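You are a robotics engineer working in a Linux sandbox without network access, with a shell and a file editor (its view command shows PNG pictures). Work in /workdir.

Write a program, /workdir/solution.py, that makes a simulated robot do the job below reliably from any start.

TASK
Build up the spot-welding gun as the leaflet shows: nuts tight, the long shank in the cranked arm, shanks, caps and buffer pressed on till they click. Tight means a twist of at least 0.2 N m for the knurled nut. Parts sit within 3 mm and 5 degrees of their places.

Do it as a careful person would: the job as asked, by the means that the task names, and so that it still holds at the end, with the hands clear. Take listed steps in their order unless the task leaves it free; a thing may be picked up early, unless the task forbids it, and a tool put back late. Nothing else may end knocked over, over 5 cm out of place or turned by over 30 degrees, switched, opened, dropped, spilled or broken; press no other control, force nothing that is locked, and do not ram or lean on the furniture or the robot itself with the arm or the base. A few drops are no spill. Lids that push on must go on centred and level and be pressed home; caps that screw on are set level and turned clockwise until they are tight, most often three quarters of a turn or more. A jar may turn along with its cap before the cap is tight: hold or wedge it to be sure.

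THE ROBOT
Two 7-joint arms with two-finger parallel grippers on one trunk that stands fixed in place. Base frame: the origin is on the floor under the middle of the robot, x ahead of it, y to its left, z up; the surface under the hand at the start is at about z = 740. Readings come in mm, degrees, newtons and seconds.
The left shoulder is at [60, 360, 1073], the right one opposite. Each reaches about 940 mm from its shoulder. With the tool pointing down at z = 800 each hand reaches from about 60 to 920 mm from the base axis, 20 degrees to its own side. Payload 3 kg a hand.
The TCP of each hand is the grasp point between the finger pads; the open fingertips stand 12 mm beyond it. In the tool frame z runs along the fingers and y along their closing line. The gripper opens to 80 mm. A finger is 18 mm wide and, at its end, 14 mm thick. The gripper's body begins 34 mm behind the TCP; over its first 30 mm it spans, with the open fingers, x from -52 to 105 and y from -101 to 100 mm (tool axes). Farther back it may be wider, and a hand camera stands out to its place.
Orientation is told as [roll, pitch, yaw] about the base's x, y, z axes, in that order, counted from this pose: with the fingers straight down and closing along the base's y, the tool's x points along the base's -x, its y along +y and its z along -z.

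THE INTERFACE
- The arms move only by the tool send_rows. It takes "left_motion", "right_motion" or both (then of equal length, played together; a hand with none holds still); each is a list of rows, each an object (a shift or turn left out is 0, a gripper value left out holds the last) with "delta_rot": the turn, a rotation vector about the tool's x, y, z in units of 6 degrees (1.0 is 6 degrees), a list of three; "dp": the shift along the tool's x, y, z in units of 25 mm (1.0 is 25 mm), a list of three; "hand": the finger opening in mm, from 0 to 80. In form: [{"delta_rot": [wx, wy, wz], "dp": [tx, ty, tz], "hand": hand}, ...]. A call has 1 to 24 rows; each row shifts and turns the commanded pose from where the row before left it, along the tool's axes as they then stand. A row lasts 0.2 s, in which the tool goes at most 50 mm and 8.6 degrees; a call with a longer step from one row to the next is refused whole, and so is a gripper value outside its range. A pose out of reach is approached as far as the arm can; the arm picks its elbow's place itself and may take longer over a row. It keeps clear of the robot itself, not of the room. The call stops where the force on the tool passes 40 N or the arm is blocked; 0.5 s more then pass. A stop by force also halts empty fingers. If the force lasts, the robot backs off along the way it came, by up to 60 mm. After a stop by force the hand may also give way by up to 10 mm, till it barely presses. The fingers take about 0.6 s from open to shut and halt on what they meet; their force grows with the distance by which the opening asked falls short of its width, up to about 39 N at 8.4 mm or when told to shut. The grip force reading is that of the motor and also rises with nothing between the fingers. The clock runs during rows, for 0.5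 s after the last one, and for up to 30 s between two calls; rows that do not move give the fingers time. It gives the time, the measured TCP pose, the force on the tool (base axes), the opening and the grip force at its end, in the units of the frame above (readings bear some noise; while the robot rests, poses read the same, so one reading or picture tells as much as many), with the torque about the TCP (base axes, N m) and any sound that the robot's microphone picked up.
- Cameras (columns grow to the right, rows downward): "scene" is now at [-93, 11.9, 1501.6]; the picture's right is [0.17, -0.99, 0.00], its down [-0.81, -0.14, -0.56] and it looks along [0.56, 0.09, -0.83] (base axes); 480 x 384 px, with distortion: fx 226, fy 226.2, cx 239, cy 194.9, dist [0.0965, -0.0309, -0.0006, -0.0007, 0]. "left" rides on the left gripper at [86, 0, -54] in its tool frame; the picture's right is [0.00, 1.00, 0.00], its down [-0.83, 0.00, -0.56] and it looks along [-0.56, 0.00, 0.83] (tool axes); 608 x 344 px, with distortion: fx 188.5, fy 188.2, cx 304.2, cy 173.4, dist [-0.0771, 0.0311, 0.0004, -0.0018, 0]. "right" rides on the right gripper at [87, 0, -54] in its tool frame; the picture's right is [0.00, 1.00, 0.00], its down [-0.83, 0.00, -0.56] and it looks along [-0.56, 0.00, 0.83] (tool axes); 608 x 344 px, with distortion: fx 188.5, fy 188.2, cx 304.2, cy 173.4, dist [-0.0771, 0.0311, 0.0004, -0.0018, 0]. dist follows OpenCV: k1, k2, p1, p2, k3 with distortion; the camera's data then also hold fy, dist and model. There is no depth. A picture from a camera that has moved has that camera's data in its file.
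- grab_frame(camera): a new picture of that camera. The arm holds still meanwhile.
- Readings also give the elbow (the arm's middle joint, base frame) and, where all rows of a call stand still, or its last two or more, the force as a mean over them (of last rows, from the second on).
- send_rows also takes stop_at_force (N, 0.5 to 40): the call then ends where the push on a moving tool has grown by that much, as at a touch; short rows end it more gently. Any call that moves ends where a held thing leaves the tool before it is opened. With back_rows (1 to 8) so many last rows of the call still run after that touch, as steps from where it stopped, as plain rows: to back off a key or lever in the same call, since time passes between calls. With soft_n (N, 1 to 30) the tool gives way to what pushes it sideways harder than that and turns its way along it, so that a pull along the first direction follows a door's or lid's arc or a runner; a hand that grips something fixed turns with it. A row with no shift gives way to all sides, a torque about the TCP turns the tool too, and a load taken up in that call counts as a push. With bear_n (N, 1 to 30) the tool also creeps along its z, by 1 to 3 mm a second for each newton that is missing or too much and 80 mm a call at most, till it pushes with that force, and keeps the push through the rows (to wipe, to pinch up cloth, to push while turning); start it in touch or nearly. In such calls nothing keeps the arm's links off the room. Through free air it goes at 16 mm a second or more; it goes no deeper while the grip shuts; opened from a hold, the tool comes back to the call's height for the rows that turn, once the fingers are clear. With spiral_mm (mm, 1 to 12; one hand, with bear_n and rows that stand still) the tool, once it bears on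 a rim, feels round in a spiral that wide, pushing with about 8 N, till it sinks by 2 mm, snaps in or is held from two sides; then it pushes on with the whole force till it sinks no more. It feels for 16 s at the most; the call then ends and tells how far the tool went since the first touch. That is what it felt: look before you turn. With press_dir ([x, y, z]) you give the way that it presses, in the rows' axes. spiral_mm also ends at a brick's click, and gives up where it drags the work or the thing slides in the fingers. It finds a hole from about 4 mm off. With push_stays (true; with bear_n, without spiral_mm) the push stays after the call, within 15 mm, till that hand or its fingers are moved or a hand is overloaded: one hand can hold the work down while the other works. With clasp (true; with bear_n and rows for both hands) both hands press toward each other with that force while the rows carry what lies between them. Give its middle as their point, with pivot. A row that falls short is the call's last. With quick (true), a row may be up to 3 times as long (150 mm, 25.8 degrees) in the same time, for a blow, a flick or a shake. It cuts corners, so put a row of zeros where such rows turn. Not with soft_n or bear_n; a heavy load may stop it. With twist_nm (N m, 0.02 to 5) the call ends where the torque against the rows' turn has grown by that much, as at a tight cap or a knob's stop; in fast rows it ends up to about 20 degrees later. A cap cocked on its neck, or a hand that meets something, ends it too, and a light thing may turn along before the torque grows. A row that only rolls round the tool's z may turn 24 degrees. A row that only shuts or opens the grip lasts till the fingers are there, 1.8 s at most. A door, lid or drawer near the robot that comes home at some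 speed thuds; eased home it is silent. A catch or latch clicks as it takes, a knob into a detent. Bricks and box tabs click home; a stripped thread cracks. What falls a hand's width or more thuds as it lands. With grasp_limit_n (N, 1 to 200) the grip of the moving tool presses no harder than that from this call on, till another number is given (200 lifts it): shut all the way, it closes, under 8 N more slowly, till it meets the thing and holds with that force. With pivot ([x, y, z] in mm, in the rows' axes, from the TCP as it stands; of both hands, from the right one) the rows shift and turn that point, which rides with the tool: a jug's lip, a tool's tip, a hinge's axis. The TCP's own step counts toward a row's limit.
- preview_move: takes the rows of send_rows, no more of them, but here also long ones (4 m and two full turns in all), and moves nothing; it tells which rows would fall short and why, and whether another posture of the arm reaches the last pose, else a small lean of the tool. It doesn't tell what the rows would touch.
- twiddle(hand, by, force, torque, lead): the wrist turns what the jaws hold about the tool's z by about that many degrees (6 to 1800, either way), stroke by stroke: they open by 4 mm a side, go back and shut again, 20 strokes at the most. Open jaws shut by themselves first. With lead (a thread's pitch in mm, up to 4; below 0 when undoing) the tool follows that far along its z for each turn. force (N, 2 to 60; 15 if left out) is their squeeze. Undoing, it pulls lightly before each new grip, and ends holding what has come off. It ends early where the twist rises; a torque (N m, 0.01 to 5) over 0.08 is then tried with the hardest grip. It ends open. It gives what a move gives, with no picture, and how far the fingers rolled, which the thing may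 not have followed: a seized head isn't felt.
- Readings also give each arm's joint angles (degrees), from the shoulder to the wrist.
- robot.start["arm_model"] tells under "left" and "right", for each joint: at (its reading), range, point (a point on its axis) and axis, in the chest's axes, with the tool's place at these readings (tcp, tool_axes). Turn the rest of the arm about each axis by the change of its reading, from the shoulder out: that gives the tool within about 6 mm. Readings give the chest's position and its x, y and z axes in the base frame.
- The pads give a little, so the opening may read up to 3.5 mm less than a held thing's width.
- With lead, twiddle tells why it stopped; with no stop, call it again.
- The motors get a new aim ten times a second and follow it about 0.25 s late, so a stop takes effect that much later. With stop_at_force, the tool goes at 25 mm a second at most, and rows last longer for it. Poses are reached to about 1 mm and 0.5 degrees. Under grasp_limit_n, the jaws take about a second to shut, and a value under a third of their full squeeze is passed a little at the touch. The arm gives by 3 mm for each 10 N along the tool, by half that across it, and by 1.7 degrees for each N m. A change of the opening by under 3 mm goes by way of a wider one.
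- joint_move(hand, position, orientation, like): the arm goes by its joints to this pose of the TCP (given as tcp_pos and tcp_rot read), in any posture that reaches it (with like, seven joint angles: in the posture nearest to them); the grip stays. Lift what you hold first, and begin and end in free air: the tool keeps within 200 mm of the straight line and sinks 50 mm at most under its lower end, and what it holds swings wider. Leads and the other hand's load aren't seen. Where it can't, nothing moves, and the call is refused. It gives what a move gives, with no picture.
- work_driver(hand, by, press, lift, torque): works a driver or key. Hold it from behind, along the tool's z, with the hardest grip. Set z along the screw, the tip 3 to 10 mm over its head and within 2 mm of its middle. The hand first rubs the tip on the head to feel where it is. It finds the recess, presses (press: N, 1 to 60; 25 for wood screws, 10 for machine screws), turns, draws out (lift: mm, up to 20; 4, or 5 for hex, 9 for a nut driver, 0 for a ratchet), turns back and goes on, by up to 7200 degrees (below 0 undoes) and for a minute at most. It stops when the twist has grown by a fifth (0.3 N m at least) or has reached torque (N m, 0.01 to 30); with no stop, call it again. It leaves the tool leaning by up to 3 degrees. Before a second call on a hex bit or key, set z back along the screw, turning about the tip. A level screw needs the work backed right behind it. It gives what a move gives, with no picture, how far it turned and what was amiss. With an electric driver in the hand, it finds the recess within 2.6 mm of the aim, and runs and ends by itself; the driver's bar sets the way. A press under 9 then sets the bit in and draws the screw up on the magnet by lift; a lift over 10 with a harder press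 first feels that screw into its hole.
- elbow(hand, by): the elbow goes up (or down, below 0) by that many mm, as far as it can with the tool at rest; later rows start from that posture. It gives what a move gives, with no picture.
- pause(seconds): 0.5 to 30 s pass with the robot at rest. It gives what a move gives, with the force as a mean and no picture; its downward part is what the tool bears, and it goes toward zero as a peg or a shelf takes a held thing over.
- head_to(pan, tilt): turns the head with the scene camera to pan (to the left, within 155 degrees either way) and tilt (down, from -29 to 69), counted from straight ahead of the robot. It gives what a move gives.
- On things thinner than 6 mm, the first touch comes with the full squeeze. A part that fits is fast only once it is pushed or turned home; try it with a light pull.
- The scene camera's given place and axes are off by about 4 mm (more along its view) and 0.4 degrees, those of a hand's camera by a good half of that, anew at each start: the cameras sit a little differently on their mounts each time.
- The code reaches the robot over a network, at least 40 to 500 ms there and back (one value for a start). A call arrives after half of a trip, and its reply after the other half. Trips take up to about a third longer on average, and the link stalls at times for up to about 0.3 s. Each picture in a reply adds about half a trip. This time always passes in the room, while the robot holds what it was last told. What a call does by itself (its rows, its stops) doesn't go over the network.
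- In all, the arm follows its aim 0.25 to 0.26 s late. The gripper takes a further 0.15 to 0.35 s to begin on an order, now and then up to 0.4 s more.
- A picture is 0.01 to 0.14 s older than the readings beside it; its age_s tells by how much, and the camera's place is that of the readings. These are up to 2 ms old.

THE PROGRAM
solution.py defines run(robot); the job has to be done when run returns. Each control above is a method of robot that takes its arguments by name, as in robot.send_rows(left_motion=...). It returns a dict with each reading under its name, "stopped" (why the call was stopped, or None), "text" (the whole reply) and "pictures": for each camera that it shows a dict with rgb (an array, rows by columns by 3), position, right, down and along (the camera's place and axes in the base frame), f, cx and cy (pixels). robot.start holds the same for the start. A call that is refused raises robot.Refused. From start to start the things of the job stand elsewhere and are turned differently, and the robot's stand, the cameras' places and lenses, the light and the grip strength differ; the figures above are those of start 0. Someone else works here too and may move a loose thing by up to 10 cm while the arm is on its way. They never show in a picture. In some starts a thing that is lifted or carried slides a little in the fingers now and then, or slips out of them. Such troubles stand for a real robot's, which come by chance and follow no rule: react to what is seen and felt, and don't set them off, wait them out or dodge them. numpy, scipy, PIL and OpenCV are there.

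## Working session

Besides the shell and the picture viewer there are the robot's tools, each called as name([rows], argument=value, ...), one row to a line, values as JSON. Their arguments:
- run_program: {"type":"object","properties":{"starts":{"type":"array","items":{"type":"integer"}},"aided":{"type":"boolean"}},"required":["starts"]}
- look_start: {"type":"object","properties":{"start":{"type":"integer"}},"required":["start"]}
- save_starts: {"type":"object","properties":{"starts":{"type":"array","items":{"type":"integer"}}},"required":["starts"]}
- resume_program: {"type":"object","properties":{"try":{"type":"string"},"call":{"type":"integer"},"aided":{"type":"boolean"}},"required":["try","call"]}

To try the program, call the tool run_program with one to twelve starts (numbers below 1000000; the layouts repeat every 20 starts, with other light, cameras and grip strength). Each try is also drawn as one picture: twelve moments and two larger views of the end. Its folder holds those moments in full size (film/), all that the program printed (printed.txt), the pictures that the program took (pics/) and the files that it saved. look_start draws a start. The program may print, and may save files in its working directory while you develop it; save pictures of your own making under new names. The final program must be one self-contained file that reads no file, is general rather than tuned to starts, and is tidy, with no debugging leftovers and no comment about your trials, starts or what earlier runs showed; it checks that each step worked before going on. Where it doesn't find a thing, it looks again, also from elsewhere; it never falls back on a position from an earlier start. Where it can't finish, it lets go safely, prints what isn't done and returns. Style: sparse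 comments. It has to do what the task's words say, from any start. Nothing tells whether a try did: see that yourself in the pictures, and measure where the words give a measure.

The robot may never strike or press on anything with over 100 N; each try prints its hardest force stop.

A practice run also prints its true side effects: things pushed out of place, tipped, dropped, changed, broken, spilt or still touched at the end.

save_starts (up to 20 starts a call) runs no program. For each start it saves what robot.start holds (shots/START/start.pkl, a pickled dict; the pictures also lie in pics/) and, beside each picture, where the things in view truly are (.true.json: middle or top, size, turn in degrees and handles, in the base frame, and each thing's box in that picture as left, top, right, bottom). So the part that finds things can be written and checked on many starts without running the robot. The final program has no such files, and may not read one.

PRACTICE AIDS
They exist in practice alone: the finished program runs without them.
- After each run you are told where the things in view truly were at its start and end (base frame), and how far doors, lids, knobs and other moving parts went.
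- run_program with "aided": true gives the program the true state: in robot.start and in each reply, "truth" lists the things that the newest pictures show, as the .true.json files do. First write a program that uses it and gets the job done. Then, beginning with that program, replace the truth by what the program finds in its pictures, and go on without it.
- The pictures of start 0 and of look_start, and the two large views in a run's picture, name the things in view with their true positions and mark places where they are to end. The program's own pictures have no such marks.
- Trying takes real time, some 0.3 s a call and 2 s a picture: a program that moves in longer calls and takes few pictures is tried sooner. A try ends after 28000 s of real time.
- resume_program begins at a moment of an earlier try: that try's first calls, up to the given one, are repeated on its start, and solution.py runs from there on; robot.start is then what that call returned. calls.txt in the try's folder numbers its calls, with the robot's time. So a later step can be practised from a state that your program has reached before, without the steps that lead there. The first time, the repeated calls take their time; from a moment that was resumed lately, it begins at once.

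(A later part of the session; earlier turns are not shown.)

```bash
cd /workdir && cat lg.py | head -40; ls; ls runs 2>/dev/null | tail -30; python lg.py 021_start94 18,19,20 v | cut -c1-220 | head -150
```

```text
"python lg.py RUNPREFIX [a] : trouble lines only;  python lg.py RUN STEP [v] : one step in full"
import sys,glob,re
fs=sorted(glob.glob(f'/workdir/runs/{sys.argv[1]}*/log.txt'))
for f in fs:
    L=open(f).read().split('\n'); step=None; shown=None; a=sys.argv[2:]
    if a and a[0][0].isdigit():
        ks=[int(x) for x in a[0].split(',')]
        for l in L:
            if l.startswith('STEP'): step=int(l.split()[1])
            if step in ks and (not l.startswith('    ') or a[1:]==['v'] and l[4]=='[' or a[1:]==['i'] and l[4]=='.'):
                l=re.sub(r"the force on the tool changed by as much as was asked[^\"]*","touch",l).replace("; the commanded pose is now the measured one","")
                print(re.sub(r"'stopped': .stopped in ","",l)[:330])
        continue
    print('==',f.split('/')[-2])
    tb=False
    for l in L:
        if l.startswith('STEP'): step=l
        tb=(tb or l.startswith('Traceback')) and not l.startswith('END')
        if tb: continue
        if l.startswith((' !','SURVEY','END')) or (l.startswith(' choose') and ' fit ' not in l) or (a and not l.startswith(('    ','STEP'))):
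            if step!=shown and not l.startswith('END'): print(step); shown=step
            print(l[:230])
    if any(l.startswith('Traceback') for l in L): print('\n'.join([l for l in L if l.strip()][-8:-1]))
    if not any(l.startswith('END') for l in L): print('... at',step)
__pycache__
acc.py
acc2.py
ba.py
bak
build.sh
c1.py
c2.py
c3.py
cal0.pkl
ch.py
com.py
com2.py
dev.py
drops.py
dry.py
e.py
e1.py
e2.py
ed.py
endpose.py
fake.py
fix.pkl
g1.py
g2.py
g3.py
g4.py
g5.py
g6.py
g7.py
hook.py
lay.py
lg.py
m.py
mb.py
mc.py
mc0.txt
mc1.txt
o0
o0.old
o1
o1.old
pics
plan_view.py
plot.py
post.py
pr.py
prof.out
replay.out
replay.py
runs
rv.py
s1.py
s2.py
s3.pkl
s3.py
s4.py
s5.py
s6.py
s7.py
s8.py
s9.py
sh2.py
shots
shunt.pkl
smoke.py
solution.py
sp.py
src
start0
sub.py
sv.py
t.py
tl.py
top.py
tp.py
tr.py
up.py
v
x1.py
x10.py
x2.py
x3.py
x4.py
x5.py
x6.py
x7.py
x8.py
x9.py
xh.py
xlib.py
y1.py
y2.py
y3.py
y4.py
y5.py
y6.py
y7.py
y8.py
y9.py
020_start77
020_start78
020_start79
020_start80
020_start81
020_start82
020_start83
020_start84
020_start85
020_start86
020_start87
021_start88
021_start89
021_start90
021_start91
021_start92
021_start93
021_start94
021_start95
021_start96
021_start97
021_start98
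021_start99
f0
f10
f13
f2
f3
f6
fs
STEP 18 cap t2030.7 pic106
 choose 1.0 fit L0/0 y-1 cap [402.2 -151.8 756.2] t89 0s
    [1035] l 3  t2032.4 [519.4 366.8 875.3] r[-0.2 10.1 88.0] F[0.5 -0.1 -1.0] M[-0.01 0.0 0.0] gap 72.0 gf 0.0 q[-17 6 14 144 17 31 71] 
    [1036] l 20  t2037.4 [404.6 -151.0 810.3] r[-0.1 0.3 -1.7] F[-0.7 0.2 -0.1] M[0.01 0.02 0.03] gap 29.8 gf 0.1 q[29 38 28 111 -28 38 72] 
    [1037] pic 107 left
  approach p107 q0.62 off [1.2 -0.2 0.0] 1.4 
    [1038] l 7 {'stop_at_force': 6} t2040.5 [403.0 -150.0 782.9] r[-0.1 0.3 -1.7] F[0.6 -0.4 0.0] M[0.04 -0.03 -0.01] gap 29.8 gf 0.0 q[30 41 26 110 -29 35 73] 
    [1039] l 8 {'stop_at_force': 5} t2043.1 [402.1 -150.4 764.0] r[-0.1 0.3 -1.7] F[0.1 -0.3 -0.7] M[0.03 0.03 -0.01] gap 29.8 gf 0.0 q[31 44 25 109 -30 34 74] 
    [1040] l 2  t2044.9 [401.9 -150.5 764.0] r[-0.1 0.3 -1.7] F[0.1 -0.2 0.3] M[-0.03 0.03 0.01] gap 14.6 gf 36.6 q[31 44 25 109 -30 34 74] 
    [1041] pic 108 left
    [1042] l 4 {'stop_at_force': 16} t2047.4 [401.9 -150.4 773.8] r[-0.1 0.3 -1.7] F[0.7 0.1 -0.6] M[0.02 0.0 0.01] gap 14.6 gf 36.2 q[31 42 25 110 -30 35 74] 
  take gap 14.6/16.0 q0.63 
    [1043] l 5  t2049.5 [401.3 -150.0 875.9] r[-0.1 0.3 -1.7] F[-0.3 0.4 0.1] M[0.01 0.02 -0.01] gap 14.6 gf 36.1 q[26 30 31 112 -22 43 69] 
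  elbow sag 72
    [1044] l elbow {'by': 200} t2050.9 [401.2 -149.8 875.4] r[0.0 0.3 -1.7] F[0.3 0.4 -0.2] M[0.0 0.06 -0.04] gap 14.6 gf 35.7 q[33 29 24 113 -17 42 65] 
    [1045] l 21  t2056.1 [450.0 364.0 806.6] r[0.2 0.2 -0.3] F[-0.4 -0.7 0.2] M[-0.02 0.01 0.02] gap 14.6 gf 36.1 q[-8 10 6 157 -6 13 3] 
    [1046] pic 109 left
  register p109 host [-6.5 -99.7 35.0] -0.2  <T[-0.9 0.9 0.1] t0 y0>
  hold p109 0.94/0.63 [0.0 0.0 0.0] [0.0 0.0 0.0] 
    [1047] l 1  t2058.1 [450.1 364.9 803.9] r[-0.3 0.1 -0.3] F[0.5 -0.1 -0.6] M[-0.03 0.0 -0.06] gap 14.6 gf 36.2 q[-9 11 7 157 -5 12 2] 
    [1048] l 6 {'stop_at_force': 5} t2060.3 [449.6 364.9 792.6] r[-0.3 0.1 -0.3] F[0.5 0.5 -0.1] M[0.0 0.02 0.06] gap 14.6 gf 36.5 q[-8 13 6 156 -6 11 3] 
    [1049] l 3  t2061.9 [449.7 364.9 792.7] r[-0.3 0.1 -0.3] F[0.5 -0.3 -0.1] M[0.01 0.0 0.0] gap 14.6 gf 35.8 q[-8 13 6 156 -6 11 3] 
    [1050] l 3  t2063.5 [443.6 364.5 792.2] r[-0.3 0.1 -0.3] F[0.1 -0.8 0.2] M[0.01 0.0 0.01] gap 14.6 gf 35.5 q[-8 13 6 158 -6 10 3] 
    [1051] l 3  t2065.1 [442.3 365.2 793.4] r[-0.3 0.1 -0.3] F[-0.9 0.5 -0.2] M[0.04 0.03 0.01] gap 14.6 gf 35.9 q[-8 12 6 158 -6 10 3] 
    [1052] l 3  t2066.7 [442.3 364.9 792.1] r[-0.3 0.1 -0.3] F[0.0 0.3 -0.5] M[0.03 0.04 -0.01] gap 14.6 gf 36.3 q[-8 12 6 158 -6 10 3] 
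    [1053] l 3  t2068.3 [440.5 364.2 792.9] r[-0.3 0.1 -0.3] F[0.7 0.4 0.3] M[0.01 0.05 -0.01] gap 14.6 gf 36.3 q[-8 12 6 158 -6 10 3] 
    [1054] l 3  t2069.9 [439.0 365.2 792.5] r[-0.3 0.1 -0.3] F[0.5 -1.6 -0.9] M[-0.04 -0.04 -0.01] gap 14.6 gf 36.1 q[-8 12 6 158 -6 10 3] 
    [1055] l 3  t2071.5 [438.1 364.8 792.5] r[-0.3 0.1 -0.3] F[0.6 0.2 -0.4] M[0.02 -0.01 0.01] gap 14.6 gf 36.3 q[-8 12 6 159 -6 10 3] 
    [1056] l 3  t2073.1 [436.1 364.7 793.0] r[-0.3 0.1 -0.3] F[-0.1 0.5 -2.4] M[-0.01 -0.02 -0.02] gap 14.6 gf 36.0 q[-8 12 6 159 -6 9 3] 
    [1057] l 3  t2074.6 [436.1 364.7 793.0] r[-0.3 0.1 -0.3] F[-0.2 0.1 -0.3] M[0.03 -0.02 0.0] gap 14.6 gf 35.6 q[-8 12 6 159 -6 9 3] 
    [1058] l 3  t2076.2 [434.9 365.0 792.5] r[-0.3 0.0 -0.3] F[1.5 -2.1 -0.7] M[-0.01 -0.07 -0.02] gap 14.6 gf 35.7 q[-9 12 6 159 -6 9 3] 
    [1059] l 3  t2077.8 [434.7 365.0 792.6] r[-0.3 -0.1 -0.3] F[4.2 -1.8 -1.3] M[-0.03 -0.07 0.01] gap 14.6 gf 35.8 q[-9 12 6 159 -6 9 3] 
    [1060] l 3  t2079.4 [434.7 365.0 792.6] r[-0.3 -0.1 -0.3] F[3.0 -2.0 -1.5] M[-0.03 -0.06 0.02] gap 14.6 gf 35.7 q[-9 12 6 159 -6 9 3] 
    [1061] l 3  t2081.0 [434.5 365.0 792.6] r[-0.3 -0.2 -0.3] F[6.4 -1.8 -1.8] M[0.02 -0.04 0.03] gap 14.6 gf 35.8 q[-8 12 6 159 -6 9 3] 
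    [1062] l 3  t2082.6 [434.7 364.7 792.4] r[-0.3 -0.1 -0.3] F[2.3 -0.2 1.1] M[0.0 -0.04 -0.01] gap 14.6 gf 36.3 q[-8 12 6 159 -6 9 3] 
    [1063] l 3  t2084.2 [434.7 364.7 792.4] r[-0.3 -0.1 -0.3] F[2.6 -0.6 1.1] M[0.02 -0.07 -0.03] gap 14.6 gf 35.9 q[-8 12 6 159 -6 9 3] 
    [1064] l 3  t2085.8 [434.7 364.7 792.4] r[-0.3 -0.1 -0.3] F[2.2 -0.1 1.1] M[-0.01 -0.06 0.01] gap 14.6 gf 36.0 q[-8 12 6 159 -6 9 3] 
    [1065] l 3  t2087.3 [434.9 364.7 792.5] r[-0.3 0.1 -0.3] F[0.7 0.4 0.6] M[0.02 0.01 0.02] gap 14.6 gf 35.7 q[-8 12 6 159 -6 9 3] 
  push calls 17 at [0.2 -0.4 1.5] drop 0 misses  [] pitch 0
    [1066] l 2  t2088.9 [434.9 364.6 791.7] r[-0.3 0.1 -0.3] F[-0.5 -0.7 0.3] M[0.04 0.0 -0.01] gap 23.1 gf 0.2 q[-8 12 6 159 -6 9 3] {'heard': 'pop'}
    [1067] l 3  t2090.5 [434.8 363.5 827.6] r[-0.3 0.0 -0.3] F[0.6 0.8 0.1] M[-0.02 -0.02 0.01] gap 23.1 gf 0.1 q[-10 4 9 160 -1 16 0] 
    [1068] l 1  t2091.8 [434.9 363.7 840.4] r[-0.3 0.0 -0.3] F[-0.4 0.1 -0.8] M[-0.01 0.02 0.0] gap 23.1 gf 0.0 q[-10 1 10 161 0 18 -1] 
    [1069] l 14  t2095.5 [415.7 367.7 825.3] r[0.1 9.8 89.9] F[0.0 0.9 0.5] M[-0.05 0.01 0.0] gap 73.0 gf 0.1 q[-9 3 9 162 32 18 60] 
    [1070] pic 110 left
  register p110 host [-7.0 -99.8 35.0] -0.0  <T[-0.6 0.5 0.1] t0 y0>
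    [1071] l 4 {'stop_at_force': 6} t2098.2 [415.2 367.6 811.5] r[0.1 9.8 89.8] F[-0.6 -0.2 0.6] M[0.0 0.0 0.0] gap 73.0 gf 0.1 q[-9 6 9 161 34 16 57] 
    [1072] l 1  t2099.3 [415.5 366.5 810.3] r[0.1 9.8 89.9] F[0.0 0.7 0.2] M[-0.01 -0.02 -0.01] gap 73.0 gf 0.1 q[-9 6 10 161 35 16 57] 
    [1073] l 8 {'stop_at_force': 5} t2101.9 [415.1 367.3 791.3] r[0.1 9.8 89.9] F[0.5 0.5 0.1] M[-0.07 0.0 0.01] gap 73.0 gf 0.1 q[-10 11 11 160 39 12 53] 
    [1074] l 3  t2103.5 [415.1 367.3 791.4] r[0.1 9.8 89.9] F[1.0 -0.5 -1.2] M[-0.05 0.0 0.02] gap 73.0 gf 0.1 q[-10 11 11 160 39 12 53] 
    [1075] l 5 {'grasp_limit_n': 4} t2106.3 [415.0 367.3 791.4] r[0.1 9.8 89.9] F[0.2 0.0 0.7] M[0.01 0.01 -0.01] gap 60.8 gf 0.2 q[-10 11 11 160 39 12 53] 
    [1076] l 3  t2107.9 [415.0 367.3 791.4] r[0.1 9.8 89.9] F[-0.5 -0.7 0.6] M[-0.04 -0.01 -0.02] gap 60.8 gf 0.1 q[-10 11 11 160 39 12 53] 
    [1077] l 3  t2109.5 [415.0 367.3 791.4] r[0.1 9.8 89.9] F[-0.6 0.9 0.0] M[0.0 0.02 0.0] gap 60.8 gf 0.2 q[-10 11 11 160 39 12 53] 
    [1078] l 3  t2111.2 [415.0 367.3 791.4] r[0.1 9.8 89.9] F[-0.4 0.5 -0.6] M[0.02 -0.02 0.01] gap 60.8 gf 0.2 q[-10 11 11 160 39 12 53] 
    [1079] l 3  t2112.7 [414.0 367.1 791.2] r[0.1 9.8 89.9] F[0.2 0.5 0.6] M[-0.02 -0.03 -0.01] gap 60.9 gf 0.1 q[-10 11 11 160 39 12 53] 
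    [1080] l 3  t2114.3 [413.4 367.9 792.2] r[0.1 9.8 89.9] F[-0.3 -0.1 0.0] M[-0.03 0.0 -0.03] gap 60.9 gf 0.2 q[-10 10 11 160 39 12 53] 
    [1081] l 3  t2115.9 [413.4 367.9 792.2] r[0.1 9.8 89.9] F[0.1 -0.3 0.6] M[0.02 0.03 -0.03] gap 60.9 gf 0.0 q[-10 10 11 160 39 12 53] 
    [1082] l 3  t2117.5 [413.2 368.0 793.3] r[-1.0 9.9 89.7] F[0.9 -0.8 0.5] M[-0.01 0.0 0.0] gap 60.9 gf 0.0 q[-11 10 13 160 42 11 50] 
    [1083] l 5 {'grasp_limit_n': 6} t2124.3 [409.7 367.3 792.5] r[-0.6 10.0 89.6] F[-10.7 0.3 0.1] M[0.04 0.12 -0.09] gap 48.1 gf 5.5 q[-11 10 13 161 42 12 50] 
    [1084] l 2  t2126.9 [409.6 367.6 792.4] r[-0.5 10.0 89.6] F[1.2 0.2 -0.2] M[0.02 -0.02 -0.02] gap 73.2 gf 0.0 q[-11 10 13 161 42 12 50] {'heard': 'snap'}
    [1085] l 1 {'grasp_limit_n': 200} t2128.1 [409.6 367.6 792.5] r[-0.5 10.0 89.6] F[0.6 -0.1 -0.6] M[0.01 0.0 -0.01] gap 73.2 gf 0.1 q[-11 10 13 161 42 12 50] 
    [1086] l 1  t2129.3 [418.4 366.2 791.1] r[-0.5 10.0 90.1] F[-0.2 -0.6 0.8] M[0.0 0.0 -0.01] gap 73.2 gf 0.0 q[-10 11 12 159 40 12 52] 
    [1087] l 3  t2130.9 [418.2 366.5 826.0] r[-0.6 10.0 90.0] F[0.5 0.7 -0.6] M[-0.02 -0.03 0.0] gap 73.2 gf 0.0 q[-8 3 9 162 33 18 59] 
 !pinch failed 4:60.8 ^1.2 6:48.1 ['pop', 'snap']
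 !search cap [434.7 363.4 775.0]
    [1088] l 1  t2132.2 [418.4 366.6 840.0] r[-0.5 10.0 90.1] F[-0.2 0.6 1.0] M[0.04 -0.01 0.03] gap 73.2 gf 0.1 q[-8 0 8 162 30 20 62] 
    [1089] l 9  t2134.9 [456.2 376.7 879.6] r[-0.1 -0.1 30.7] F[0.5 0.3 0.1] M[-0.01 -0.01 -0.02] gap 79.7 gf 0.0 q[-9 -4 7 157 1 26 28] 
    [1090] pic 111 left
    [1091] l 7  t2138.1 [440.5 387.5 879.1] r[0.0 -0.1 75.5] F[0.6 -0.5 0.1] M[0.0 -0.01 0.04] gap 79.7 gf 0.0 q[-12 -6 9 160 2 26 70] 
    [1092] pic 112 left
    [1093] l 16  t2143.0 [450.1 349.6 879.0] r[-0.1 0.1 -44.5] F[0.0 -0.5 0.0] M[-0.01 -0.01 0.04] gap 79.7 gf 0.1 q[-1 -4 3 158 1 26 -43] 
    [1094] pic 113 left
  register p113 host [-1.1 0.9 35.0] -1.6  <T[-0.4 1.2 0.1] t0 y-0>
 !review 3 last p113 forgot [] found ['cap [427.0 361.9 747.9] t89'] missing []
 !not fast ['pop', 'snap']
 choose inf None None 1s
 choose 1.5 fit L0/0 y-179 cap [400.2 -198.8 756.0] t89 0s
    [1095] l 21  t2151.1 [400.0 -197.8 808.6] r[-0.2 0.0 -179.4] F[-0.1 -0.5 0.2] M[-0.01 -0.01 0.0] gap 29.8 gf 0.1 q[32 44 28 101 -29 43 -103] 
    [1096] pic 114 left
  approach p114 q0.72 off [-1.2 0.3 0.0] -1.1 
    [1097] l 7 {'stop_at_force': 6} t2154.2 [400.0 -196.5 781.3] r[-0.2 0.0 -179.3] F[-0.5 1.1 0.4] M[-0.03 0.03 0.0] gap 29.8 gf 0.1 q[34 47 27 101 -31 40 -102] 
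    [1098] l 7 {'stop_at_force': 5} t2156.6 [399.1 -197.1 764.1] r[-0.2 0.0 -179.4] F[0.1 0.2 -0.1] M[0.0 0.01 0.01] gap 29.8 gf 0.1 q[34 49 26 100 -32 39 -101] 
    [1099] l 2  t2158.3 [398.8 -196.9 764.5] r[-0.2 0.0 -179.4] F[0.1 -1.2 0.0] M[-0.01 -0.01 -0.02] gap 15.1 gf 36.1 q[34 49 26 100 -32 39 -101] 
    [1100] pic 115 left
    [1101] l 4 {'stop_at_force': 16} t2160.9 [400.2 -197.4 774.2] r[-0.2 0.0 -179.3] F[-0.4 -0.2 -0.1] M[0.02 0.01 0.0] gap 15.1 gf 35.7 q[34 48 27 100 -31 40 -102] 
  take gap 15.1/16.0 q0.51 
    [1102] l 5  t2162.9 [399.4 -196.8 874.9] r[-0.2 0.0 -179.4] F[0.2 0.2 -0.8] M[0.02 0.01 0.01] gap 15.1 gf 36.0 q[30 37 32 103 -26 48 -105] 
  elbow sag 81
    [1103] l elbow {'by': 200} t2164.3 [399.5 -196.7 874.8] r[-0.2 0.0 -179.3] F[0.5 0.8 -0.8] M[0.01 0.02 0.0] gap 15.1 gf 36.3 q[35 35 26 103 -21 47 -108] 
    [1104] l 24  t2170.1 [450.8 365.7 873.3] r[-0.2 -0.2 -0.7] F[0.2 -1.5 0.4] M[0.02 0.0 -0.01] gap 15.1 gf 36.1 q[7 -3 -8 158 0 25 -1] 
    [1105] l 4  t2171.9 [451.8 365.7 806.1] r[-0.2 -0.3 -0.3] F[-0.4 0.0 -0.2] M[0.03 -0.02 0.0] gap 15.1 gf 35.7 q[6 10 -6 157 6 12 -6] 
    [1106] pic 116 left
  register p116 host [-6.4 -99.8 35.0] -0.5  <T[-0.2 1.0 0.1] t0 y-0>
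  hold p116 1.18/0.51 [0.0 0.0 0.0] [0.0 0.0 0.0] 
    [1107] l 1  t2173.9 [451.8 364.2 803.3] r[-0.2 -0.2 -0.7] F[-0.5 -0.3 0.7] M[0.01 -0.02 0.01] gap 15.1 gf 36.0 q[6 11 -6 157 6 12 -6] 
    [1108] l 6 {'stop_at_force': 5} t2176.1 [452.4 363.5 792.8] r[-0.2 -0.2 -0.7] F[0.0 -0.2 -0.6] M[-0.01 0.04 0.03] gap 15.1 gf 36.3 q[8 13 -7 156 10 10 -9] 
    [1109] l 1  t2177.3 [452.0 364.4 793.5] r[0.2 -0.1 -0.8] F[-1.1 0.6 -0.2] M[0.0 0.0 -0.01] gap 15.1 gf 36.0 q[10 13 -8 156 8 11 -7] 
    [1110] l 3  t2178.9 [452.0 364.4 793.6] r[0.2 -0.1 -0.7] F[-0.3 -0.3 0.1] M[0.0 0.03 0.0] gap 15.1 gf 36.2 q[10 13 -8 156 9 11 -7] 
    [1111] l 3  t2180.5 [446.2 364.9 793.5] r[0.2 -0.1 -0.7] F[-0.4 0.2 -0.1] M[0.01 0.0 0.01] gap 15.1 gf 36.0 q[10 13 -8 157 9 10 -8] 
    [1112] l 3  t2182.1 [444.6 364.6 793.2] r[0.2 -0.1 -0.7] F[-0.3 -0.2 -0.1] M[0.01 0.02 -0.02] gap 15.1 gf 36.4 q[10 13 -8 158 9 10 -8] 
    [1113] l 3  t2183.7 [443.6 364.3 793.2] r[0.2 -0.1 -0.7] F[-0.4 -1.0 -0.2] M[0.0 0.0 0.0] gap 15.1 gf 35.6 q[10 12 -8 158 9 10 -8] 
    [1114] l 3  t2185.3 [442.2 364.5 793.2] r[0.2 -0.1 -0.7] F[-0.5 0.2 -1.3] M[-0.03 -0.02 0.01] gap 15.1 gf 36.4 q[10 12 -8 158 9 10 -8] 
    [1115] l 3  t2186.9 [441.3 364.3 794.0] r[0.2 -0.1 -0.7] F[-0.4 -0.3 0.4] M[0.0 0.03 0.01] gap 15.1 gf 36.4 q[10 12 -8 158 8 10 -7] 
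    [1116] l 3  t2188.5 [440.0 364.7 793.3] r[0.2 0.0 -0.7] F[0.5 -3.2 0.5] M[-0.02 0.04 0.06] gap 15.1 gf 36.2 q[9 12 -8 158 9 10 -8] 
    [1117] l 3  t2190.1 [439.0 365.1 793.5] r[0.2 -0.1 -0.7] F[0.6 -2.3 0.6] M[0.0 -0.01 0.07] gap 15.1 gf 35.7 q[9 12 -8 158 9 10 -8] 
    [1118] l 3  t2191.7 [437.0 364.6 793.5] r[0.2 -0.1 -0.7] F[0.7 -0.5 0.4] M[-0.03 0.01 0.02] gap 15.1 gf 35.8 q[10 12 -8 159 9 10 -8] 
    [1119] l 3  t2193.2 [436.8 364.6 793.6] r[0.2 -0.2 -0.8] F[3.5 -1.4 -1.1] M[-0.01 -0.02 0.05] gap 15.1 gf 36.1 q[10 12 -8 159 9 9 -8] 
    [1120] l 3  t2194.9 [436.8 364.6 793.7] r[0.2 -0.2 -0.8] F[2.4 -1.9 0.1] M[0.01 -0.02 0.05] gap 15.1 gf 36.1 q[10 12 -8 159 9 9 -8] 
    [1121] l 3  t2196.5 [436.8 364.6 793.7] r[0.2 -0.2 -0.8] F[1.6 -1.0 -0.4] M[-0.01 0.0 0.05] gap 15.1 gf 35.7 q[10 12 -8 159 9 9 -8] 
    [1122] l 3  t2198.1 [436.6 364.5 793.6] r[0.1 -0.3 -0.8] F[6.6 0.5 -1.1] M[-0.01 -0.05 -0.01] gap 15.1 gf 35.4 q[9 12 -8 159 9 9 -8] 
    [1123] l 3  t2199.6 [436.7 364.5 793.4] r[0.0 -0.1 -0.8] F[5.0 -0.1 0.0] M[-0.04 -0.03 -0.01] gap 15.1 gf 35.4 q[9 12 -7 159 9 9 -8] 
    [1124] l 3  t2201.2 [436.9 364.6 793.3] r[0.0 0.1 -0.8] F[0.2 0.8 -0.9] M[-0.02 -0.01 -0.01] gap 15.1 gf 36.0 q[9 12 -8 159 9 10 -8] 
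  push calls 15 at [0.2 -0.1 2.0] drop 0 misses  ['pop', 'snap'] pitch 0
    [1125] l 2  t2203.2 [436.6 365.3 793.5] r[0.0 0.1 -0.8] F[-0.3 -0.3 0.1] M[0.03 0.0 -0.02] gap 22.9 gf 0.1 q[9 12 -8 159 9 10 -8] 
    [1126] l 3  t2204.8 [436.3 363.8 827.6] r[0.1 0.1 -0.7] F[-0.4 0.9 -0.3] M[0.01 0.02 -0.01] gap 22.9 gf 0.1 q[12 4 -12 160 3 16 -3] 
    [1127] l 1  t2206.0 [436.1 364.8 839.2] r[0.1 0.1 -0.8] F[1.2 -0.1 0.1] M[0.01 0.0 0.02] gap 22.9 gf 0.1 q[12 2 -12 160 1 18 -2] 
    [1128] l 14  t2209.8 [417.6 366.3 825.2] r[0.0 9.9 89.5] F[0.0 -0.6 -0.2] M[-0.02 0.04 0.02] gap 72.7 gf 0.1 q[12 3 -11 161 34 19 58] 
    [1129] pic 117 left
  register p117 host [-6.9 -99.9 35.0] -0.3  <T[0.2 0.6 0.1] t0 y0>
    [1130] l 4 {'stop_at_force': 6} t2212.4 [416.0 366.1 810.6] r[0.0 9.9 89.5] F[0.2 0.0 0.6] M[0.01 -0.06 0.0] gap 72.7 gf 0.1 q[12 6 -9 160 40 17 53] 
    [1131] l 8 {'stop_at_force': 5} t2215.0 [415.9 367.1 791.7] r[0.0 9.9 89.5] F[0.4 0.6 -0.7] M[0.0 0.01 0.01] gap 72.7 gf 0.1 q[10 11 -7 158 48 15 46] 
    [1132] l 3  t2216.6 [415.8 367.0 791.8] r[0.0 9.9 89.5] F[1.3 -0.6 0.6] M[0.0 -0.01 0.01] gap 72.7 gf 0.1 q[10 11 -7 158 48 15 46] 
    [1133] l 5 {'grasp_limit_n': 4} t2219.6 [416.1 367.1 791.9] r[0.0 9.9 89.5] F[1.6 0.7 0.2] M[0.01 0.0 0.03] gap 61.1 gf 5.5 q[10 11 -7 158 48 15 46] 
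    [1134] l 3  t2221.1 [415.8 367.5 792.1] r[-1.0 10.0 89.4] F[1.8 -1.4 1.6] M[-0.03 0.06 0.06] gap 61.0 gf 5.5 q[9 11 -5 159 51 14 43] 
    [1135] l 5 {'grasp_limit_n': 6} t2227.9 [415.8 367.5 792.0] r[-1.0 10.0 89.4] F[1.5 -1.6 1.8] M[-0.04 0.08 0.07] gap 61.1 gf 5.4 q[9 11 -5 159 51 14 44] 
    [1136] l 5 {'grasp_limit_n': 9} t2229.9 [415.7 367.5 792.0] r[-1.0 10.0 89.4] F[1.6 -2.9 1.2] M[-0.01 0.06 0.06] gap 61.1 gf 5.9 q[9 11 -5 159 51 14 44] 
    [1137] l 5 {'grasp_limit_n': 12} t2231.9 [415.2 367.4 791.8] r[-0.9 9.9 89.4] F[0.5 -1.0 -0.5] M[0.02 0.09 0.02] gap 59.7 gf 9.6 q[9 11 -6 159 50 14 44] {'heard': 'snap pop'}
    [1138] l 2  t2233.7 [415.5 367.7 791.8] r[-0.9 9.9 89.4] F[-0.3 -0.4 0.6] M[0.01 -0.01 -0.01] gap 73.1 gf 0.1 q[9 11 -6 159 50 14 44] 
    [1139] l 1 {'grasp_limit_n': 200} t2235.0 [415.5 367.7 791.8] r[-0.9 9.9 89.4] F[1.0 0.6 -0.2] M[0.02 0.01 -0.03] gap 73.1 gf 0.0 q[9 11 -6 159 50 14 44] 
    [1140] l 1  t2236.2 [415.7 366.9 790.6] r[-0.3 10.0 89.5] F[0.5 -0.2 -0.1] M[-0.01 0.0 0.05] gap 73.1 gf 0.0 q[10 11 -6 158 50 15 45] 
    [1141] l 3  t2237.8 [415.7 367.2 824.0] r[-0.3 10.0 89.5] F[0.6 0.1 -0.4] M[-0.01 0.03 0.0] gap 73.1 gf 0.1 q[12 3 -11 162 36 18 56] 
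  pinch 4:61.1 ^1.2 6:61.1 9:61.1 12:59.7* ['pop', 'snap', 'snap', 'pop']
    [1142] l 1  t2239.1 [415.8 367.3 840.3] r[-0.4 10.0 89.5] F[0.1 1.8 0.5] M[-0.01 -0.02 0.01] gap 73.1 gf 0.0 q[11 -1 -12 162 29 20 61] 
    [1143] l 14  t2242.8 [421.2 364.8 822.9] r[-0.1 0.2 -0.5] F[-0.6 -0.8 -0.1] M[-0.01 0.0 -0.01] gap 27.6 gf 0.0 q[11 4 -11 162 3 14 -4] 
    [1144] l 4 {'stop_at_force': 6} t2244.7 [420.9 364.6 810.9] r[-0.1 0.2 -0.5] F[-0.9 -0.1 0.2] M[0.03 -0.01 -0.01] gap 27.6 gf 0.1 q[10 6 -10 162 6 12 -5] 
    [1145] l 1  t2245.8 [420.5 365.8 810.8] r[-0.1 0.2 -0.5] F[-1.5 -0.7 -0.8] M[0.01 0.0 0.0] gap 27.6 gf 0.0 q[10 6 -10 162 6 12 -6] 
    [1146] l 7 {'stop_at_force': 5} t2248.2 [421.3 366.0 793.4] r[-0.1 0.2 -0.5] F[0.0 0.5 -0.1] M[-0.01 0.03 0.02] gap 27.6 gf 0.0 q[8 10 -7 161 9 8 -8] 
    [1147] l 3  t2249.8 [421.3 366.0 793.5] r[-0.1 0.2 -0.5] F[-0.3 -0.3 0.5] M[-0.03 -0.01 -0.04] gap 27.6 gf 0.2 q[8 10 -7 161 9 8 -8] 
    [1148] l 5 {'grasp_limit_n': 4} t2253.1 [421.0 365.3 793.6] r[0.0 -0.1 -0.5] F[0.0 -2.1 0.1] M[-0.05 -0.03 0.03] gap 15.9 gf 3.5 q[8 10 -7 162 9 8 -8] 
    [1149] l 3  t2254.6 [421.0 365.3 793.6] r[0.0 -0.1 -0.5] F[0.9 -2.5 -0.2] M[-0.03 -0.02 0.04] gap 15.9 gf 3.8 q[8 10 -7 162 9 8 -8] 
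    [1150] l 3  t2256.2 [420.9 365.2 793.6] r[0.0 -0.1 -0.5] F[0.1 -1.2 0.3] M[0.02 -0.03 0.03] gap 15.8 gf 3.5 q[9 10 -7 162 9 8 -8] 
    [1151] l 5 {'grasp_limit_n': 15} t2258.2 [420.9 365.1 793.6] r[0.0 -0.1 -0.5] F[0.3 -0.3 0.2] M[0.01 -0.02 0.0] gap 15.2 gf 12.8 q[8 10 -7 162 9 8 -8] 
    [1152] l 3  t2259.8 [422.2 365.2 793.1] r[0.0 0.0 -0.4] F[-0.5 -1.3 0.2] M[-0.02 -0.02 0.0] gap 15.2 gf 12.7 q[8 11 -7 161 9 8 -8] 
    [1153] l 3  t2261.4 [423.5 365.1 793.1] r[0.0 -0.1 -0.4] F[-0.7 -1.3 0.0] M[-0.02 -0.01 0.01] gap 15.2 gf 12.9 q[8 11 -7 161 9 8 -8] 
    [1154] l 3  t2263.0 [424.9 365.2 793.2] r[0.0 -0.1 -0.4] F[-0.5 -1.6 0.5] M[-0.02 -0.01 0.04] gap 15.2 gf 13.2 q[8 11 -7 161 9 8 -8] 
    [1155] l 3  t2264.6 [425.3 365.2 793.0] r[0.0 -0.1 -0.5] F[-0.8 0.4 -0.3] M[0.01 -0.04 0.0] gap 15.2 gf 13.4 q[8 11 -7 161 9 8 -8] 
    [1156] l 3  t2266.2 [423.8 365.3 793.2] r[0.0 -0.1 -0.4] F[0.5 -3.5 -0.2] M[0.03 0.05 0.06] gap 15.2 gf 12.9 q[8 11 -7 161 9 8 -8] 
    [1157] l 3  t2267.8 [422.7 364.9 792.9] r[0.0 -0.1 -0.5] F[-0.7 0.4 0.1] M[0.02 -0.01 0.0] gap 15.2 gf 13.1 q[8 11 -7 161 9 8 -8] 
    [1158] l 3  t2269.3 [421.6 364.6 792.9] r[0.0 0.0 -0.5] F[-0.2 0.7 1.0] M[0.02 0.02 -0.01] gap 15.2 gf 13.5 q[9 11 -7 161 9 8 -8] 
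    [1159] l 3  t2270.9 [420.5 365.1 793.4] r[0.0 -0.1 -0.5] F[-0.3 -0.2 1.7] M[0.01 -0.01 0.0] gap 15.2 gf 12.7 q[8 10 -7 162 9 8 -8] 
    [1160] l 3  t2272.5 [419.5 364.6 793.2] r[0.0 -0.1 -0.5] F[1.3 0.2 -1.0] M[-0.01 0.02 0.01] gap 15.2 gf 12.4 q[9 10 -7 162 9 8 -8] 
```

```bash
cd /workdir && cat src/b_model.py src/d_arm.py src/f_move.py
```

```text
# ---------------------------------------------------------------- the things on the bench
# Gun frame: origin on the bench under the pivot post, x toward the transformer, y toward the cylinder.
# Each part goes to its place along its own -z.

STUDS = {'clamp': (-6, -100, 81), 'pivot': (0, 0, 86), 'post': (64, 0, 86), 'terminal': (38, -54, 75)}
CRANK_STUD = (-59.5, 32)
LINK = (8, 62)
CRANK_END = (-173.7, 39.3)
FAR_LUG = (-97.7, 85.9)
PEG = (-44, 67)

GUN = Shape([
    Solid(box(-145.5, 169.5, -122, 87, 0, 9), 'steel'),
    Solid(box(-62, 165.5, -117, 83.2, 8, 20.5, 10), 'steel'),
    Solid(box(84, 161, -114, -36, 19, 72, 4), 'steel', edges=False),
    Solid(box(-40, 84.5, -113, -87.3, 19, 35), 'copper'),
    Solid(box(25, 84.5, -66.8, -41.3, 19, 55), 'copper'),
    Solid(box(-50, -34.2, -57.8, -40.2, 19, 55.3), 'white'),
    Solid(box(-135.9, -120.1, -109, -91.2, 8, 37.3), 'white'),
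    Solid(box(-135.9, -120.1, 27, 44.8, 8, 37.3), 'white'),
    Solid(post(*LINK, 10.7, 35, 44.3), 'steel'),
    Solid(rod((17, 62, 39), (60, 62, 39), 4), 'steel', edges=False),
    Solid(box(59, 161, 44, 80, 19, 61), 'black', edges=False),
    *[Solid(post(x, 0, 14.7, 19, 29.8), 'steel') for x in (0, 64)],
    *[Solid(post(x, 0, 6, 29, 71), 'steel') for x in (0, 64)],
    *[Solid(post(x, y, 3.8, 31, z), 'steel', edges=False) for x, y, z in STUDS.values()],
    *[Solid(post(x, -100, 3, 31, 66), 'steel', edges=False) for x in (-28, 16)],
    Solid(post(*PEG, 3, 19, 47.5), 'steel', edges=False),
    *[Solid(post(-133.5, y, 7, 8, 14), 'steel', edges=False) for y in (-61, -1)],
], [outline_mark([(100.8, -93.9, 72.8), (147, -93.9, 72.8), (147, -53.8, 72.8), (100.8, -53.8, 72.8)]),
    hole((*LINK, 44.3), 4.7)])

GUN_SPACE = Solid(box(-195, 170, -122, 87, 0, 90), edges=False)

CRADLES = (-72, -24, 24, 72)
TRAY = Shape([
    Solid(box(-95, 95, -94, 94, 0, 8), 'white'),
    *[Solid(box(x + dx - 1.2, x + dx + 1.2, -84, -37, 7, 11), 'steel', edges=False) for x in CRADLES for dx in (-7, 7)],
    *[Solid(post(x, y, r, 7, z), 'steel', edges=False) for x, y, r, z in
      ((-67, 66, 5.5, 20), (-67, 66, 9, 15), (0, 66, 5.5, 24), (67, 66, 5, 24), (-67, 4, 3.5, 20), (67, 4, 3, 14), (0, 4, 7, 28))],
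])

LEAFLET = Shape([Solid([(x, y, z) for x in (-212, 212) for y, z in ((0, 0), (162, 263), (230, 0))])])


def bush_shape(flange, body, bore_r, height):
    return Shape([Solid(post(0, 0, flange, height - 4, height), 'copper'), Solid(post(0, 0, body, 0, height - 3), 'copper')],
                 bore(0, 0, bore_r, 0, height))


def shank_shape(body):
    return Shape([Solid(lathe((4.3, 0), (5.5, 2), (5.6, 16)), 'copper'), Solid(post(0, 0, 8, 15.3, 15.3 + body), 'copper'),
                  Solid(lathe((5.5, 15 + body), (5.4, 21 + body), (4.3, 22.7 + body)), 'copper')])


def three_holes(height):
    return [rim for x, r in ((-22, 3.8), (0, 5), (22, 3.8)) for rim in bore(x, 0, r, 0, height)]


def shunt_shape():
    path = [(-33, 0), (-55, 0), (-70, 1.5), (-82.5, 6), (-91.5, 14.5), (-96.5, 27), (-97.7, 40), (-97.7, 53)]
    solids = [box(-23, 11.7, -10.8, 10.8, 0, 4.2, 3), box(-108.5, -86.9, 62.9, 97.6, 0, 4.2, 3),
              rod((-19, 0, 7), (-33.5, 0, 7), 7.3), rod((-97.7, 67, 7), (-97.7, 52.5, 7), 7.3)]
    for a, b in zip(np.array(path), path[1:]):
        solids.append(rod((*(a - unit(b - a)), 7), (*(b + unit(b - a)), 7), 6.7))
    return Shape([Solid(s, 'copper') for s in solids], bore(0, 0, 4.8, 0, 4.2) + bore(*FAR_LUG, 4.8, 0, 4.2))


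SHAPES = {
    'straight arm': Shape([Solid(box(-32.7, 32.7, -12, 12, 0, 20, 2.5), 'copper'),
                           Solid(rod((-157, 0, 10), (-32, 0, 10), 8), 'copper'),
                           Solid(box(-180, -156.4, -12, 12, 0, 20), 'copper')],
                          three_holes(20) + [hole((-168.2, 12, 10), 6, Y)]),
    'clamp plate': Shape([Solid(box(-33, 33, -12, 12, 0, 10, 2.5), 'black')], three_holes(10)),
    'nut': Shape([Solid(post(0, 0, 12.6, 5, 14.6), 'brass'), Solid(post(0, 0, 8, 0, 6), 'brass')], bore(0, 0, 4.9, 0, 14.6)),
    'buffer': Shape([Solid(lathe((9, 0), (9, 17), (7, 19)), 'black')], [hole((0, 0, 0), 3.6, -Z), hole((0, 0, 19), 7)]),
    'washer': Shape([Solid(post(0, 0, 17, 0, 4.8), 'copper')], bore(0, 0, 6.8, 0, 4.8)),
    'sleeve': Shape([Solid(post(0, 0, 9.8, 0, 30), 'grey')], bore(0, 0, 6.6, 0, 30)),
    'cranked arm': Shape([Solid(prism(np.vstack([circle(0, 0, 18.7), circle(-64.8, 36, 14)]), 0, 20), 'silver'),
                          Solid(prism(np.vstack([circle(0, 0, 12.4), circle(*LINK, 12.4)]), 10, 20), 'silver'),
                          Solid(rod((-163, 36, 10), (-66, 36, 10), 8), 'copper'),
                          Solid(box(-186, -162.4, 24, 48, 0, 20), 'copper'),
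                          Solid(post(*CRANK_STUD, 3.8, 19, 40), 'steel')],
                         bore(0, 0, 9.6, 0, 20) + bore(*LINK, 6.5, 10, 20) + [hole((-174.2, 24, 10), 6, -Y)]),
    'large bush': bush_shape(15, 8.7, 6.4, 24),
    'small bush': bush_shape(10, 5.7, 4.5, 14),
    'pin': Shape([Solid(post(0, 0, 9, 27.5, 38), 'red'), Solid(post(0, 0, 3.9, 0, 28), 'steel')]),
    'side plate': Shape([Solid(prism(np.vstack([circle(-32, 0, 16), circle(32, 0, 16)]), 0, 9.8), 'green')],
                        bore(-32, 0, 6.5, 0, 9.8) + bore(32, 0, 6.5, 0, 9.8)),
    'shunt': shunt_shape(),
    'short shank': shank_shape(14.6),
    'long shank': shank_shape(28),
    'cap': Shape([Solid(lathe((8, 0), (8, 13), (7.4, 16.5), (5.8, 19.7), (3, 22.3)), 'copper')], [hole((0, 0, 0), 5.8, -Z)]),
}


def finger_solids(gap):
    solids = []
    for side in (-1, 1):
        def section(half, inner, outer, z):
            return [(x, side * (gap / 2 + y), z) for x in (-half, half) for y in (inner, outer)]
        solids.append(section(9, 0, 14, 12) + section(9, 0, 15, -5))
        solids.append(section(9, 6, 15, -4) + section(10.5, 12, 27, -30) + section(10.5, 12, 27, -35))
        solids.append(section(10.5, 0, 27, -26) + section(10.5, 0, 27, -35))
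    return [Solid(np.array(s, float), edges=False) for s in solids]


HAND_BODY = [Solid(s, edges=False) for s in (
    np.vstack([box(-19, 19, -90, 90, -35, -34), box(-24, 24, -103, 103, -55, -50), box(-32, 32, -103, 103, -130, -100)]),
    box(-52.5, -20, -17, 17, -78, -40),
    np.array([(x, y, z) for y in (-16, 16) for x, z in ((20, -84), (20, -106), (74, -58), (96, -45), (112, -68), (92, -86))]),
    post(0, 0, 62, -300, -125),
)]


# ---------------------------------------------------------------- the arms

DOWN = turn(Y, 180)
FULL_GRIP = 200
CAMERA = np.array([86.0, 0, -54])
SIGHT = np.array([-0.37, 0, 0.93])


def tool_pose(position, yaw=0, pitch=0, roll=0):
    return shift(position) @ turn(Z, yaw) @ turn(X, roll) @ turn(Y, pitch) @ DOWN


@functools.cache
def hand_shape(gap):
    return Shape(finger_solids(gap) + HAND_BODY[:1])


@functools.cache
def hand_bulk(gap):
    return Bulk([(s, np.eye(4)) for s in (finger_solids(gap) if gap is not None else []) + HAND_BODY])


def eased(pose, step):
    """Poses along a way, slow at both ends and at most a step or 8 degrees apart."""
    probe = [pose(t) for t in np.linspace(0, 1, 9)]
    steps = [inv(a) @ b for a, b in zip(probe, probe[1:])]
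    n = int(8 * max(max(norm(s[:3, 3]) / step, norm(rotvec(s)) / 8) for s in steps)) + 1
    shares = np.cumsum([0.5] + [1] * (n - 1) + [0.5]) / n if n > 1 else [1]
    return [pose(t) for t in shares]


def straight(A, B, step):
    return eased(lambda t: between(A, B, t), step)


class Arm:
    def __init__(self, robot, name, sounds):
        self.robot, self.name, self.sounds = robot, name, sounds
        self.side = 1 if name == 'left' else -1
        self.shoulder = np.array(robot.start['chest position']) + (60, 360 * self.side, 0)
        self.mount, self.bias = np.eye(4), np.zeros(3)
        self.offsets = []
        self.balance = None
        self.parked = False
        self.load = None
        self.mishaps = []
        self.note(robot.start)
        self.aim, self.rest = self.pose, self.force

    def note(self, reply):
        self.reply = reply
        self.pose = shift(reply[self.name + '_tcp_pos'] + self.bias)
        self.pose[:3, :3] = Rotation.from_euler('xyz', reply[self.name + '_tcp_rot'], degrees=True).as_matrix() @ DOWN[:3, :3]
        self.gap = reply[self.name + '_finger_gap']
        self.force = np.array(reply[self.name + '_force'])
        self.joints = np.array(reply[self.name + '_joint angles'])
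        self.sounds += re.findall('snap|pop', str(reply.get('heard')))
        return reply

    @property
    def lost_load(self):
        return self.load is not None and self.gap < self.load.width - 5

    @property
    def elbow_sag(self):
        """How far the elbow has swung out of the upright plane through shoulder and wrist."""
        normal = unit(np.cross(Z, apply(self.pose, -207 * Z) - self.shoulder))
        return abs((self.reply[self.name + '_elbow'] - self.shoulder) @ normal)

    def rebase(self, offset, views):
        """Shifts this arm's readings, so that both arms agree on where things are."""
        self.bias = self.bias + offset
        self.aim, self.pose = shift(offset) @ self.aim, shift(offset) @ self.pose
        for view in views:
            view.T, view.tool = shift(offset) @ view.T, shift(offset) @ view.tool
            view.masks = [(shape, view.tool) for shape, _ in view.masks]

    def call(self, control, **arguments):
        self.note(getattr(self.robot, control)(hand=self.name, **arguments))
        self.aim = self.pose
        return self.reply

    def raise_elbow(self):
        with contextlib.suppress(self.robot.Refused):
            self.call('elbow', by=200)

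    def posture(self, T):
        """With the elbow up: the wrist's distance from the shoulder, its level part, and the hand's bend and roll."""
        ahead, side, axis = T[:3, :3].T
        flange = T[:3, 3] - 207 * axis - self.shoulder
        forearm, rounds = flange * (1, 1, 0), []
        for _ in range(3):
            back = forearm @ axis * axis - forearm
            back /= math.hypot(*back, 1e-6)
            x, y, z = (flange + 88 * back).tolist()
            distance, level = math.hypot(x, y, z), math.hypot(x, y, 1e-6)
            d = min(max(distance, 70), 719)
            dip = math.acos((d * d + 392.8 ** 2 - 326.6 ** 2) / (2 * d * 392.8)) + 0.211 - math.atan2(z, level)
            forearm = np.array([math.cos(dip) * x / level, math.cos(dip) * y / level, -math.sin(dip)])
            rounds.append((level, math.degrees(-forearm @ back)))
        return distance, *rounds[0], wrap(math.degrees(math.atan2(side @ back, ahead @ back)) + 45 * self.side) - 45 * self.side

    def strain(self, T):
        """0 for an easy pose, up to 1 at the limits of the arm; above 1 it is out of reach."""
        distance, level, bend, roll = self.posture(T)
        return max(0, (distance - 622) / 93, (290 - level) / 72, (8 - bend) / 22, (abs(roll + 45 * self.side) - 110) / 38)

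    def awkwardness(self, T):
        """A cost for a rolled wrist, and for poses like those in which something went wrong before."""
        alike = sum(norm(T[:3, 3] - M[:3, 3]) < 20 and np.trace(T[:3, :3].T @ M[:3, :3]) > 2.8 for M in self.mishaps)
        return 0.3 * (self.posture(T)[3] / 90) ** 2 + 3 * alike

    def polar(self, T):
        """Radius and heading from the shoulder, and the hand's yaw, counted so that the wrist can follow it."""
        d = T[:3, 3] - self.shoulder
        yaw = heading(T[:3, 1]) - 90
        return np.array([norm(d[:2]), heading(d), heading(d) + wrap(yaw - heading(d) + 45 * self.side) - 45 * self.side])

    def arc(self, A, B, inward=0):
        """The tool's poses on a swing about the shoulder, as a function of the share of the way."""
        a, b = self.polar(A), self.polar(B)
        A0, B0 = turn(Z, -a[2]) @ A, turn(Z, -b[2]) @ B

        def pose(t):
            radius, bearing, yaw = a + t * (b - a) - (inward * np.sin(np.pi * t), 0, 0)
            T = turn(Z, yaw) @ between(A0, B0, t)
            T[:2, 3] = apply(turn(Z, bearing), radius * X)[:2] + self.shoulder[:2]
            return T
        return pose

    def send(self, path, gap=None, **options):
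        """Plays one row for each tool pose of the path, and tells whether the hand followed to the end."""
        for i in range(0, len(path), 24):
            rows = []
            for T in path[i:i + 24]:
                step = inv(self.aim) @ T
                rows.append({'dp': (step[:3, 3] / 25).round(5).tolist(), 'delta_rot': (rotvec(step) / 6).round(5).tolist()})
                if gap is not None:
                    rows[-1]['hand'] = float(np.clip(gap, 0, 80))
                self.aim = T
            self.note(self.robot.send_rows(**{self.name + '_motion': rows}, **options))
            if self.reply['stopped'] or apart(self.aim, self.pose) > 16:
                self.aim = self.pose
                return False
        # Rows are relative, so the reckoned command has to be kept near the readings.
        if 'twist_nm' not in options:
            self.aim = between(self.aim, self.pose, 1 if apart(self.aim, self.pose) > 5 else 0.35)
        return True

    def line(self, goal, step=30, gap=None, **options):
        return self.send(straight(self.aim, goal, step), gap, **options)

    def nudge(self, offset, **options):
        return self.line(shift(offset) @ self.aim, **options)

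    def inch(self, *offsets):
        """Makes a short step for each offset, rests, and gives the mean force at rest, less the tare."""
        path = [shift(offset) @ self.aim for offset in np.cumsum(offsets or [0 * Z], 0)]
        self.send(path + 2 * path[-1:])
        return self.force - self.rest

    def tare(self):
        self.inch()
        self.rest = self.force

    def ease(self, within=2):
        """Gives way till it hardly pushes."""
        for _ in range(6):
            if norm(self.force - self.rest) > within:
                self.inch(np.clip(0.17 * (self.force - self.rest), -3, 3))

    def press(self, offset, force):
        """Creeps by the offset, giving way sideways. Tells whether it met that force, or a click, on the way."""
        goal, direction, heard = self.pose[:3, 3] + offset, unit(offset), len(self.sounds)
        push, aside = 0, 0 * Z
        for _ in range(30):
            left = (goal - self.pose[:3, 3]) @ direction
            if left < 0.4:
                break
            felt = self.inch(min(left, 0.7 if push > 1.5 else 1.3) * direction + 0.12 * aside * (norm(aside) > 1.5))
            push = -felt @ direction
            aside = felt + push * direction
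            if push > force or self.sounds[heard:]:
                return True
        return False

    def squeeze(self, force, gap=0):
        self.send([self.aim] * 5, gap, grasp_limit_n=force)

    def release(self, gap):
        """Opens from a light squeeze, and only then allows the full grip again."""
        self.grip(gap)
        self.send([self.aim], gap, grasp_limit_n=FULL_GRIP)

    def feel(self, offset, force=5, pace=3):
        """Goes by the offset or up to a touch, and tells how much of the way is left. A touch has to recur to count."""
        goal = shift(offset) @ self.aim
        for _ in range(4):
            before = self.pose[:3, 3]
            if self.line(goal, pace, stop_at_force=force):
                return 0
            left = (goal[:3, 3] - self.pose[:3, 3]) @ unit(np.asarray(offset, float))
            if left < 1.5 or norm(self.pose[:3, 3] - before) < 2:
                break
        return left

    def settle(self, goal, within=0.4, point=(0, 0, 0), axis=Z):
        """Steps on until the readings, not only the command, put the tool's point at the goal across the axis."""
        for _ in range(6):
            error, angle = apply(goal, point) - apply(self.pose, point), rotvec(goal @ inv(self.pose))
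            if norm(error - 0.7 * (error @ axis) * axis) < within and norm(angle) < within:
                break
            self.line(shift(0.7 * error) @ turned_about(self.aim, apply(self.aim, point), angle, 0.7))

    def grip(self, gap):
        for _ in range(3):
            if self.send([self.aim] * 2, gap) or self.gap > gap - 2 > 0:
                break

    def look(self):
        pic = self.robot.grab_frame(camera=self.name)['pictures'][self.name]
        view = View({**pic, 'position': pic['position'] + self.bias}, self.mount)
        self.offsets.append(inv(view.given) @ self.pose)
        # The camera's place is steadier than the tool's reading, so the tool's pose is taken from it.
        offset = shift(np.median([T[:3, 3] for T in self.offsets], 0))
        offset[:3, :3] = Rotation.from_matrix([T[:3, :3] for T in self.offsets]).mean().as_matrix()
        view.tool = view.given @ offset
        view.masks = [(hand_shape(round(self.gap) + 1), view.tool)]
        view.arm, view.balance = self, self.balance
        return view


def at_height(T, z):
    return shift(0, 0, z - T[2, 3]) @ T


def stud_distance(bench, way, held):
    """How near a carried nut comes to the axes of the studs, on whose threads it would catch."""
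    track = np.array([(way(t) @ held)[:2, 3] for t in np.linspace(0, 1, 21)])
    distances = norm(np.linspace(track[:-1], track[1:], 15).reshape(-1, 1, 2) - bench.studs()[:, :2])
    return distances[:, distances[0] > 10].min()


def route(bench, arm, goal, gap):
    """A way up, and a way round and down to the goal, that keep the hand and its load clear of everything."""
    start, load = arm.aim, arm.load
    around = bench.obstacles(goal[:3, 3], 2000, load and load.part)
    moving = [(s, np.eye(4)) for s in finger_solids(gap) + HAND_BODY]
    moving = Bulk(moving + ([(s, load.held) for s in load.part.shape.solids] if load else []))
    best = -np.inf, None
    for height, inward in sorted(itertools.product((70, 100, 135, 170, 230, 320, 400), (0, 25, -25, 60, 120, -60)),
                                 key=lambda o: o[0] + 1.5 * abs(o[1])):
        A, B = (at_height(T, max(T[2, 3], BENCH_LEVEL + height)) for T in (start, goal))
        way = arm.arc(A, B, inward)
        swing = eased(way, 42)
        room = min(min(around.clearance(moving, T), moving.lowest(T) - BENCH_LEVEL - 15) for T in [A] + swing)
        room -= 100 * max(0, max(map(arm.strain, swing)) - max(0.9, arm.strain(start), arm.strain(goal)))
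        if load and load.part.name == 'nut':
            room = min(room, 2 * stud_distance(bench, way, load.held))
        if room > best[0]:
            rise = straight(start, A, 30) if A[2, 3] > start[2, 3] + 1 else []
            sink = straight(B, goal, 30) if B[2, 3] > goal[2, 3] + 1 else []
            best = room, rise, swing + sink
        if room > 18:
            break
    return best[1:]


def vantage(bench, arm, point, distance, swing=0):
    """The cost and pose for a look at a point, from the shoulder's side or swung round from there."""
    wish = heading(point - arm.shoulder) + swing
    options = []
    for turned, pitch, farther in itertools.product(range(-180, 180, 30), (0, 15, 30), (0, 50)):
        T = tool_pose(point, wish + turned, pitch) @ shift(-CAMERA - (distance + farther) * SIGHT)
        options.append((2 * effort(arm, T) + abs(turned) / 60 + pitch / 20 + farther / 40, T))
    around = bench.obstacles(point, 500)
    for cost, T in sorted(options, key=lambda o: o[0]):
        if cost < np.inf and around.clearance(hand_bulk(80), T) > 20:
            eye = apply(T, CAMERA)
            if not GUN.blocks(apply(inv(bench.gun), eye), apply(inv(bench.gun), [point + 12 * Z]))[0] or point[2] > BENCH_LEVEL + 30:
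                return cost, T
    return np.inf, None
```

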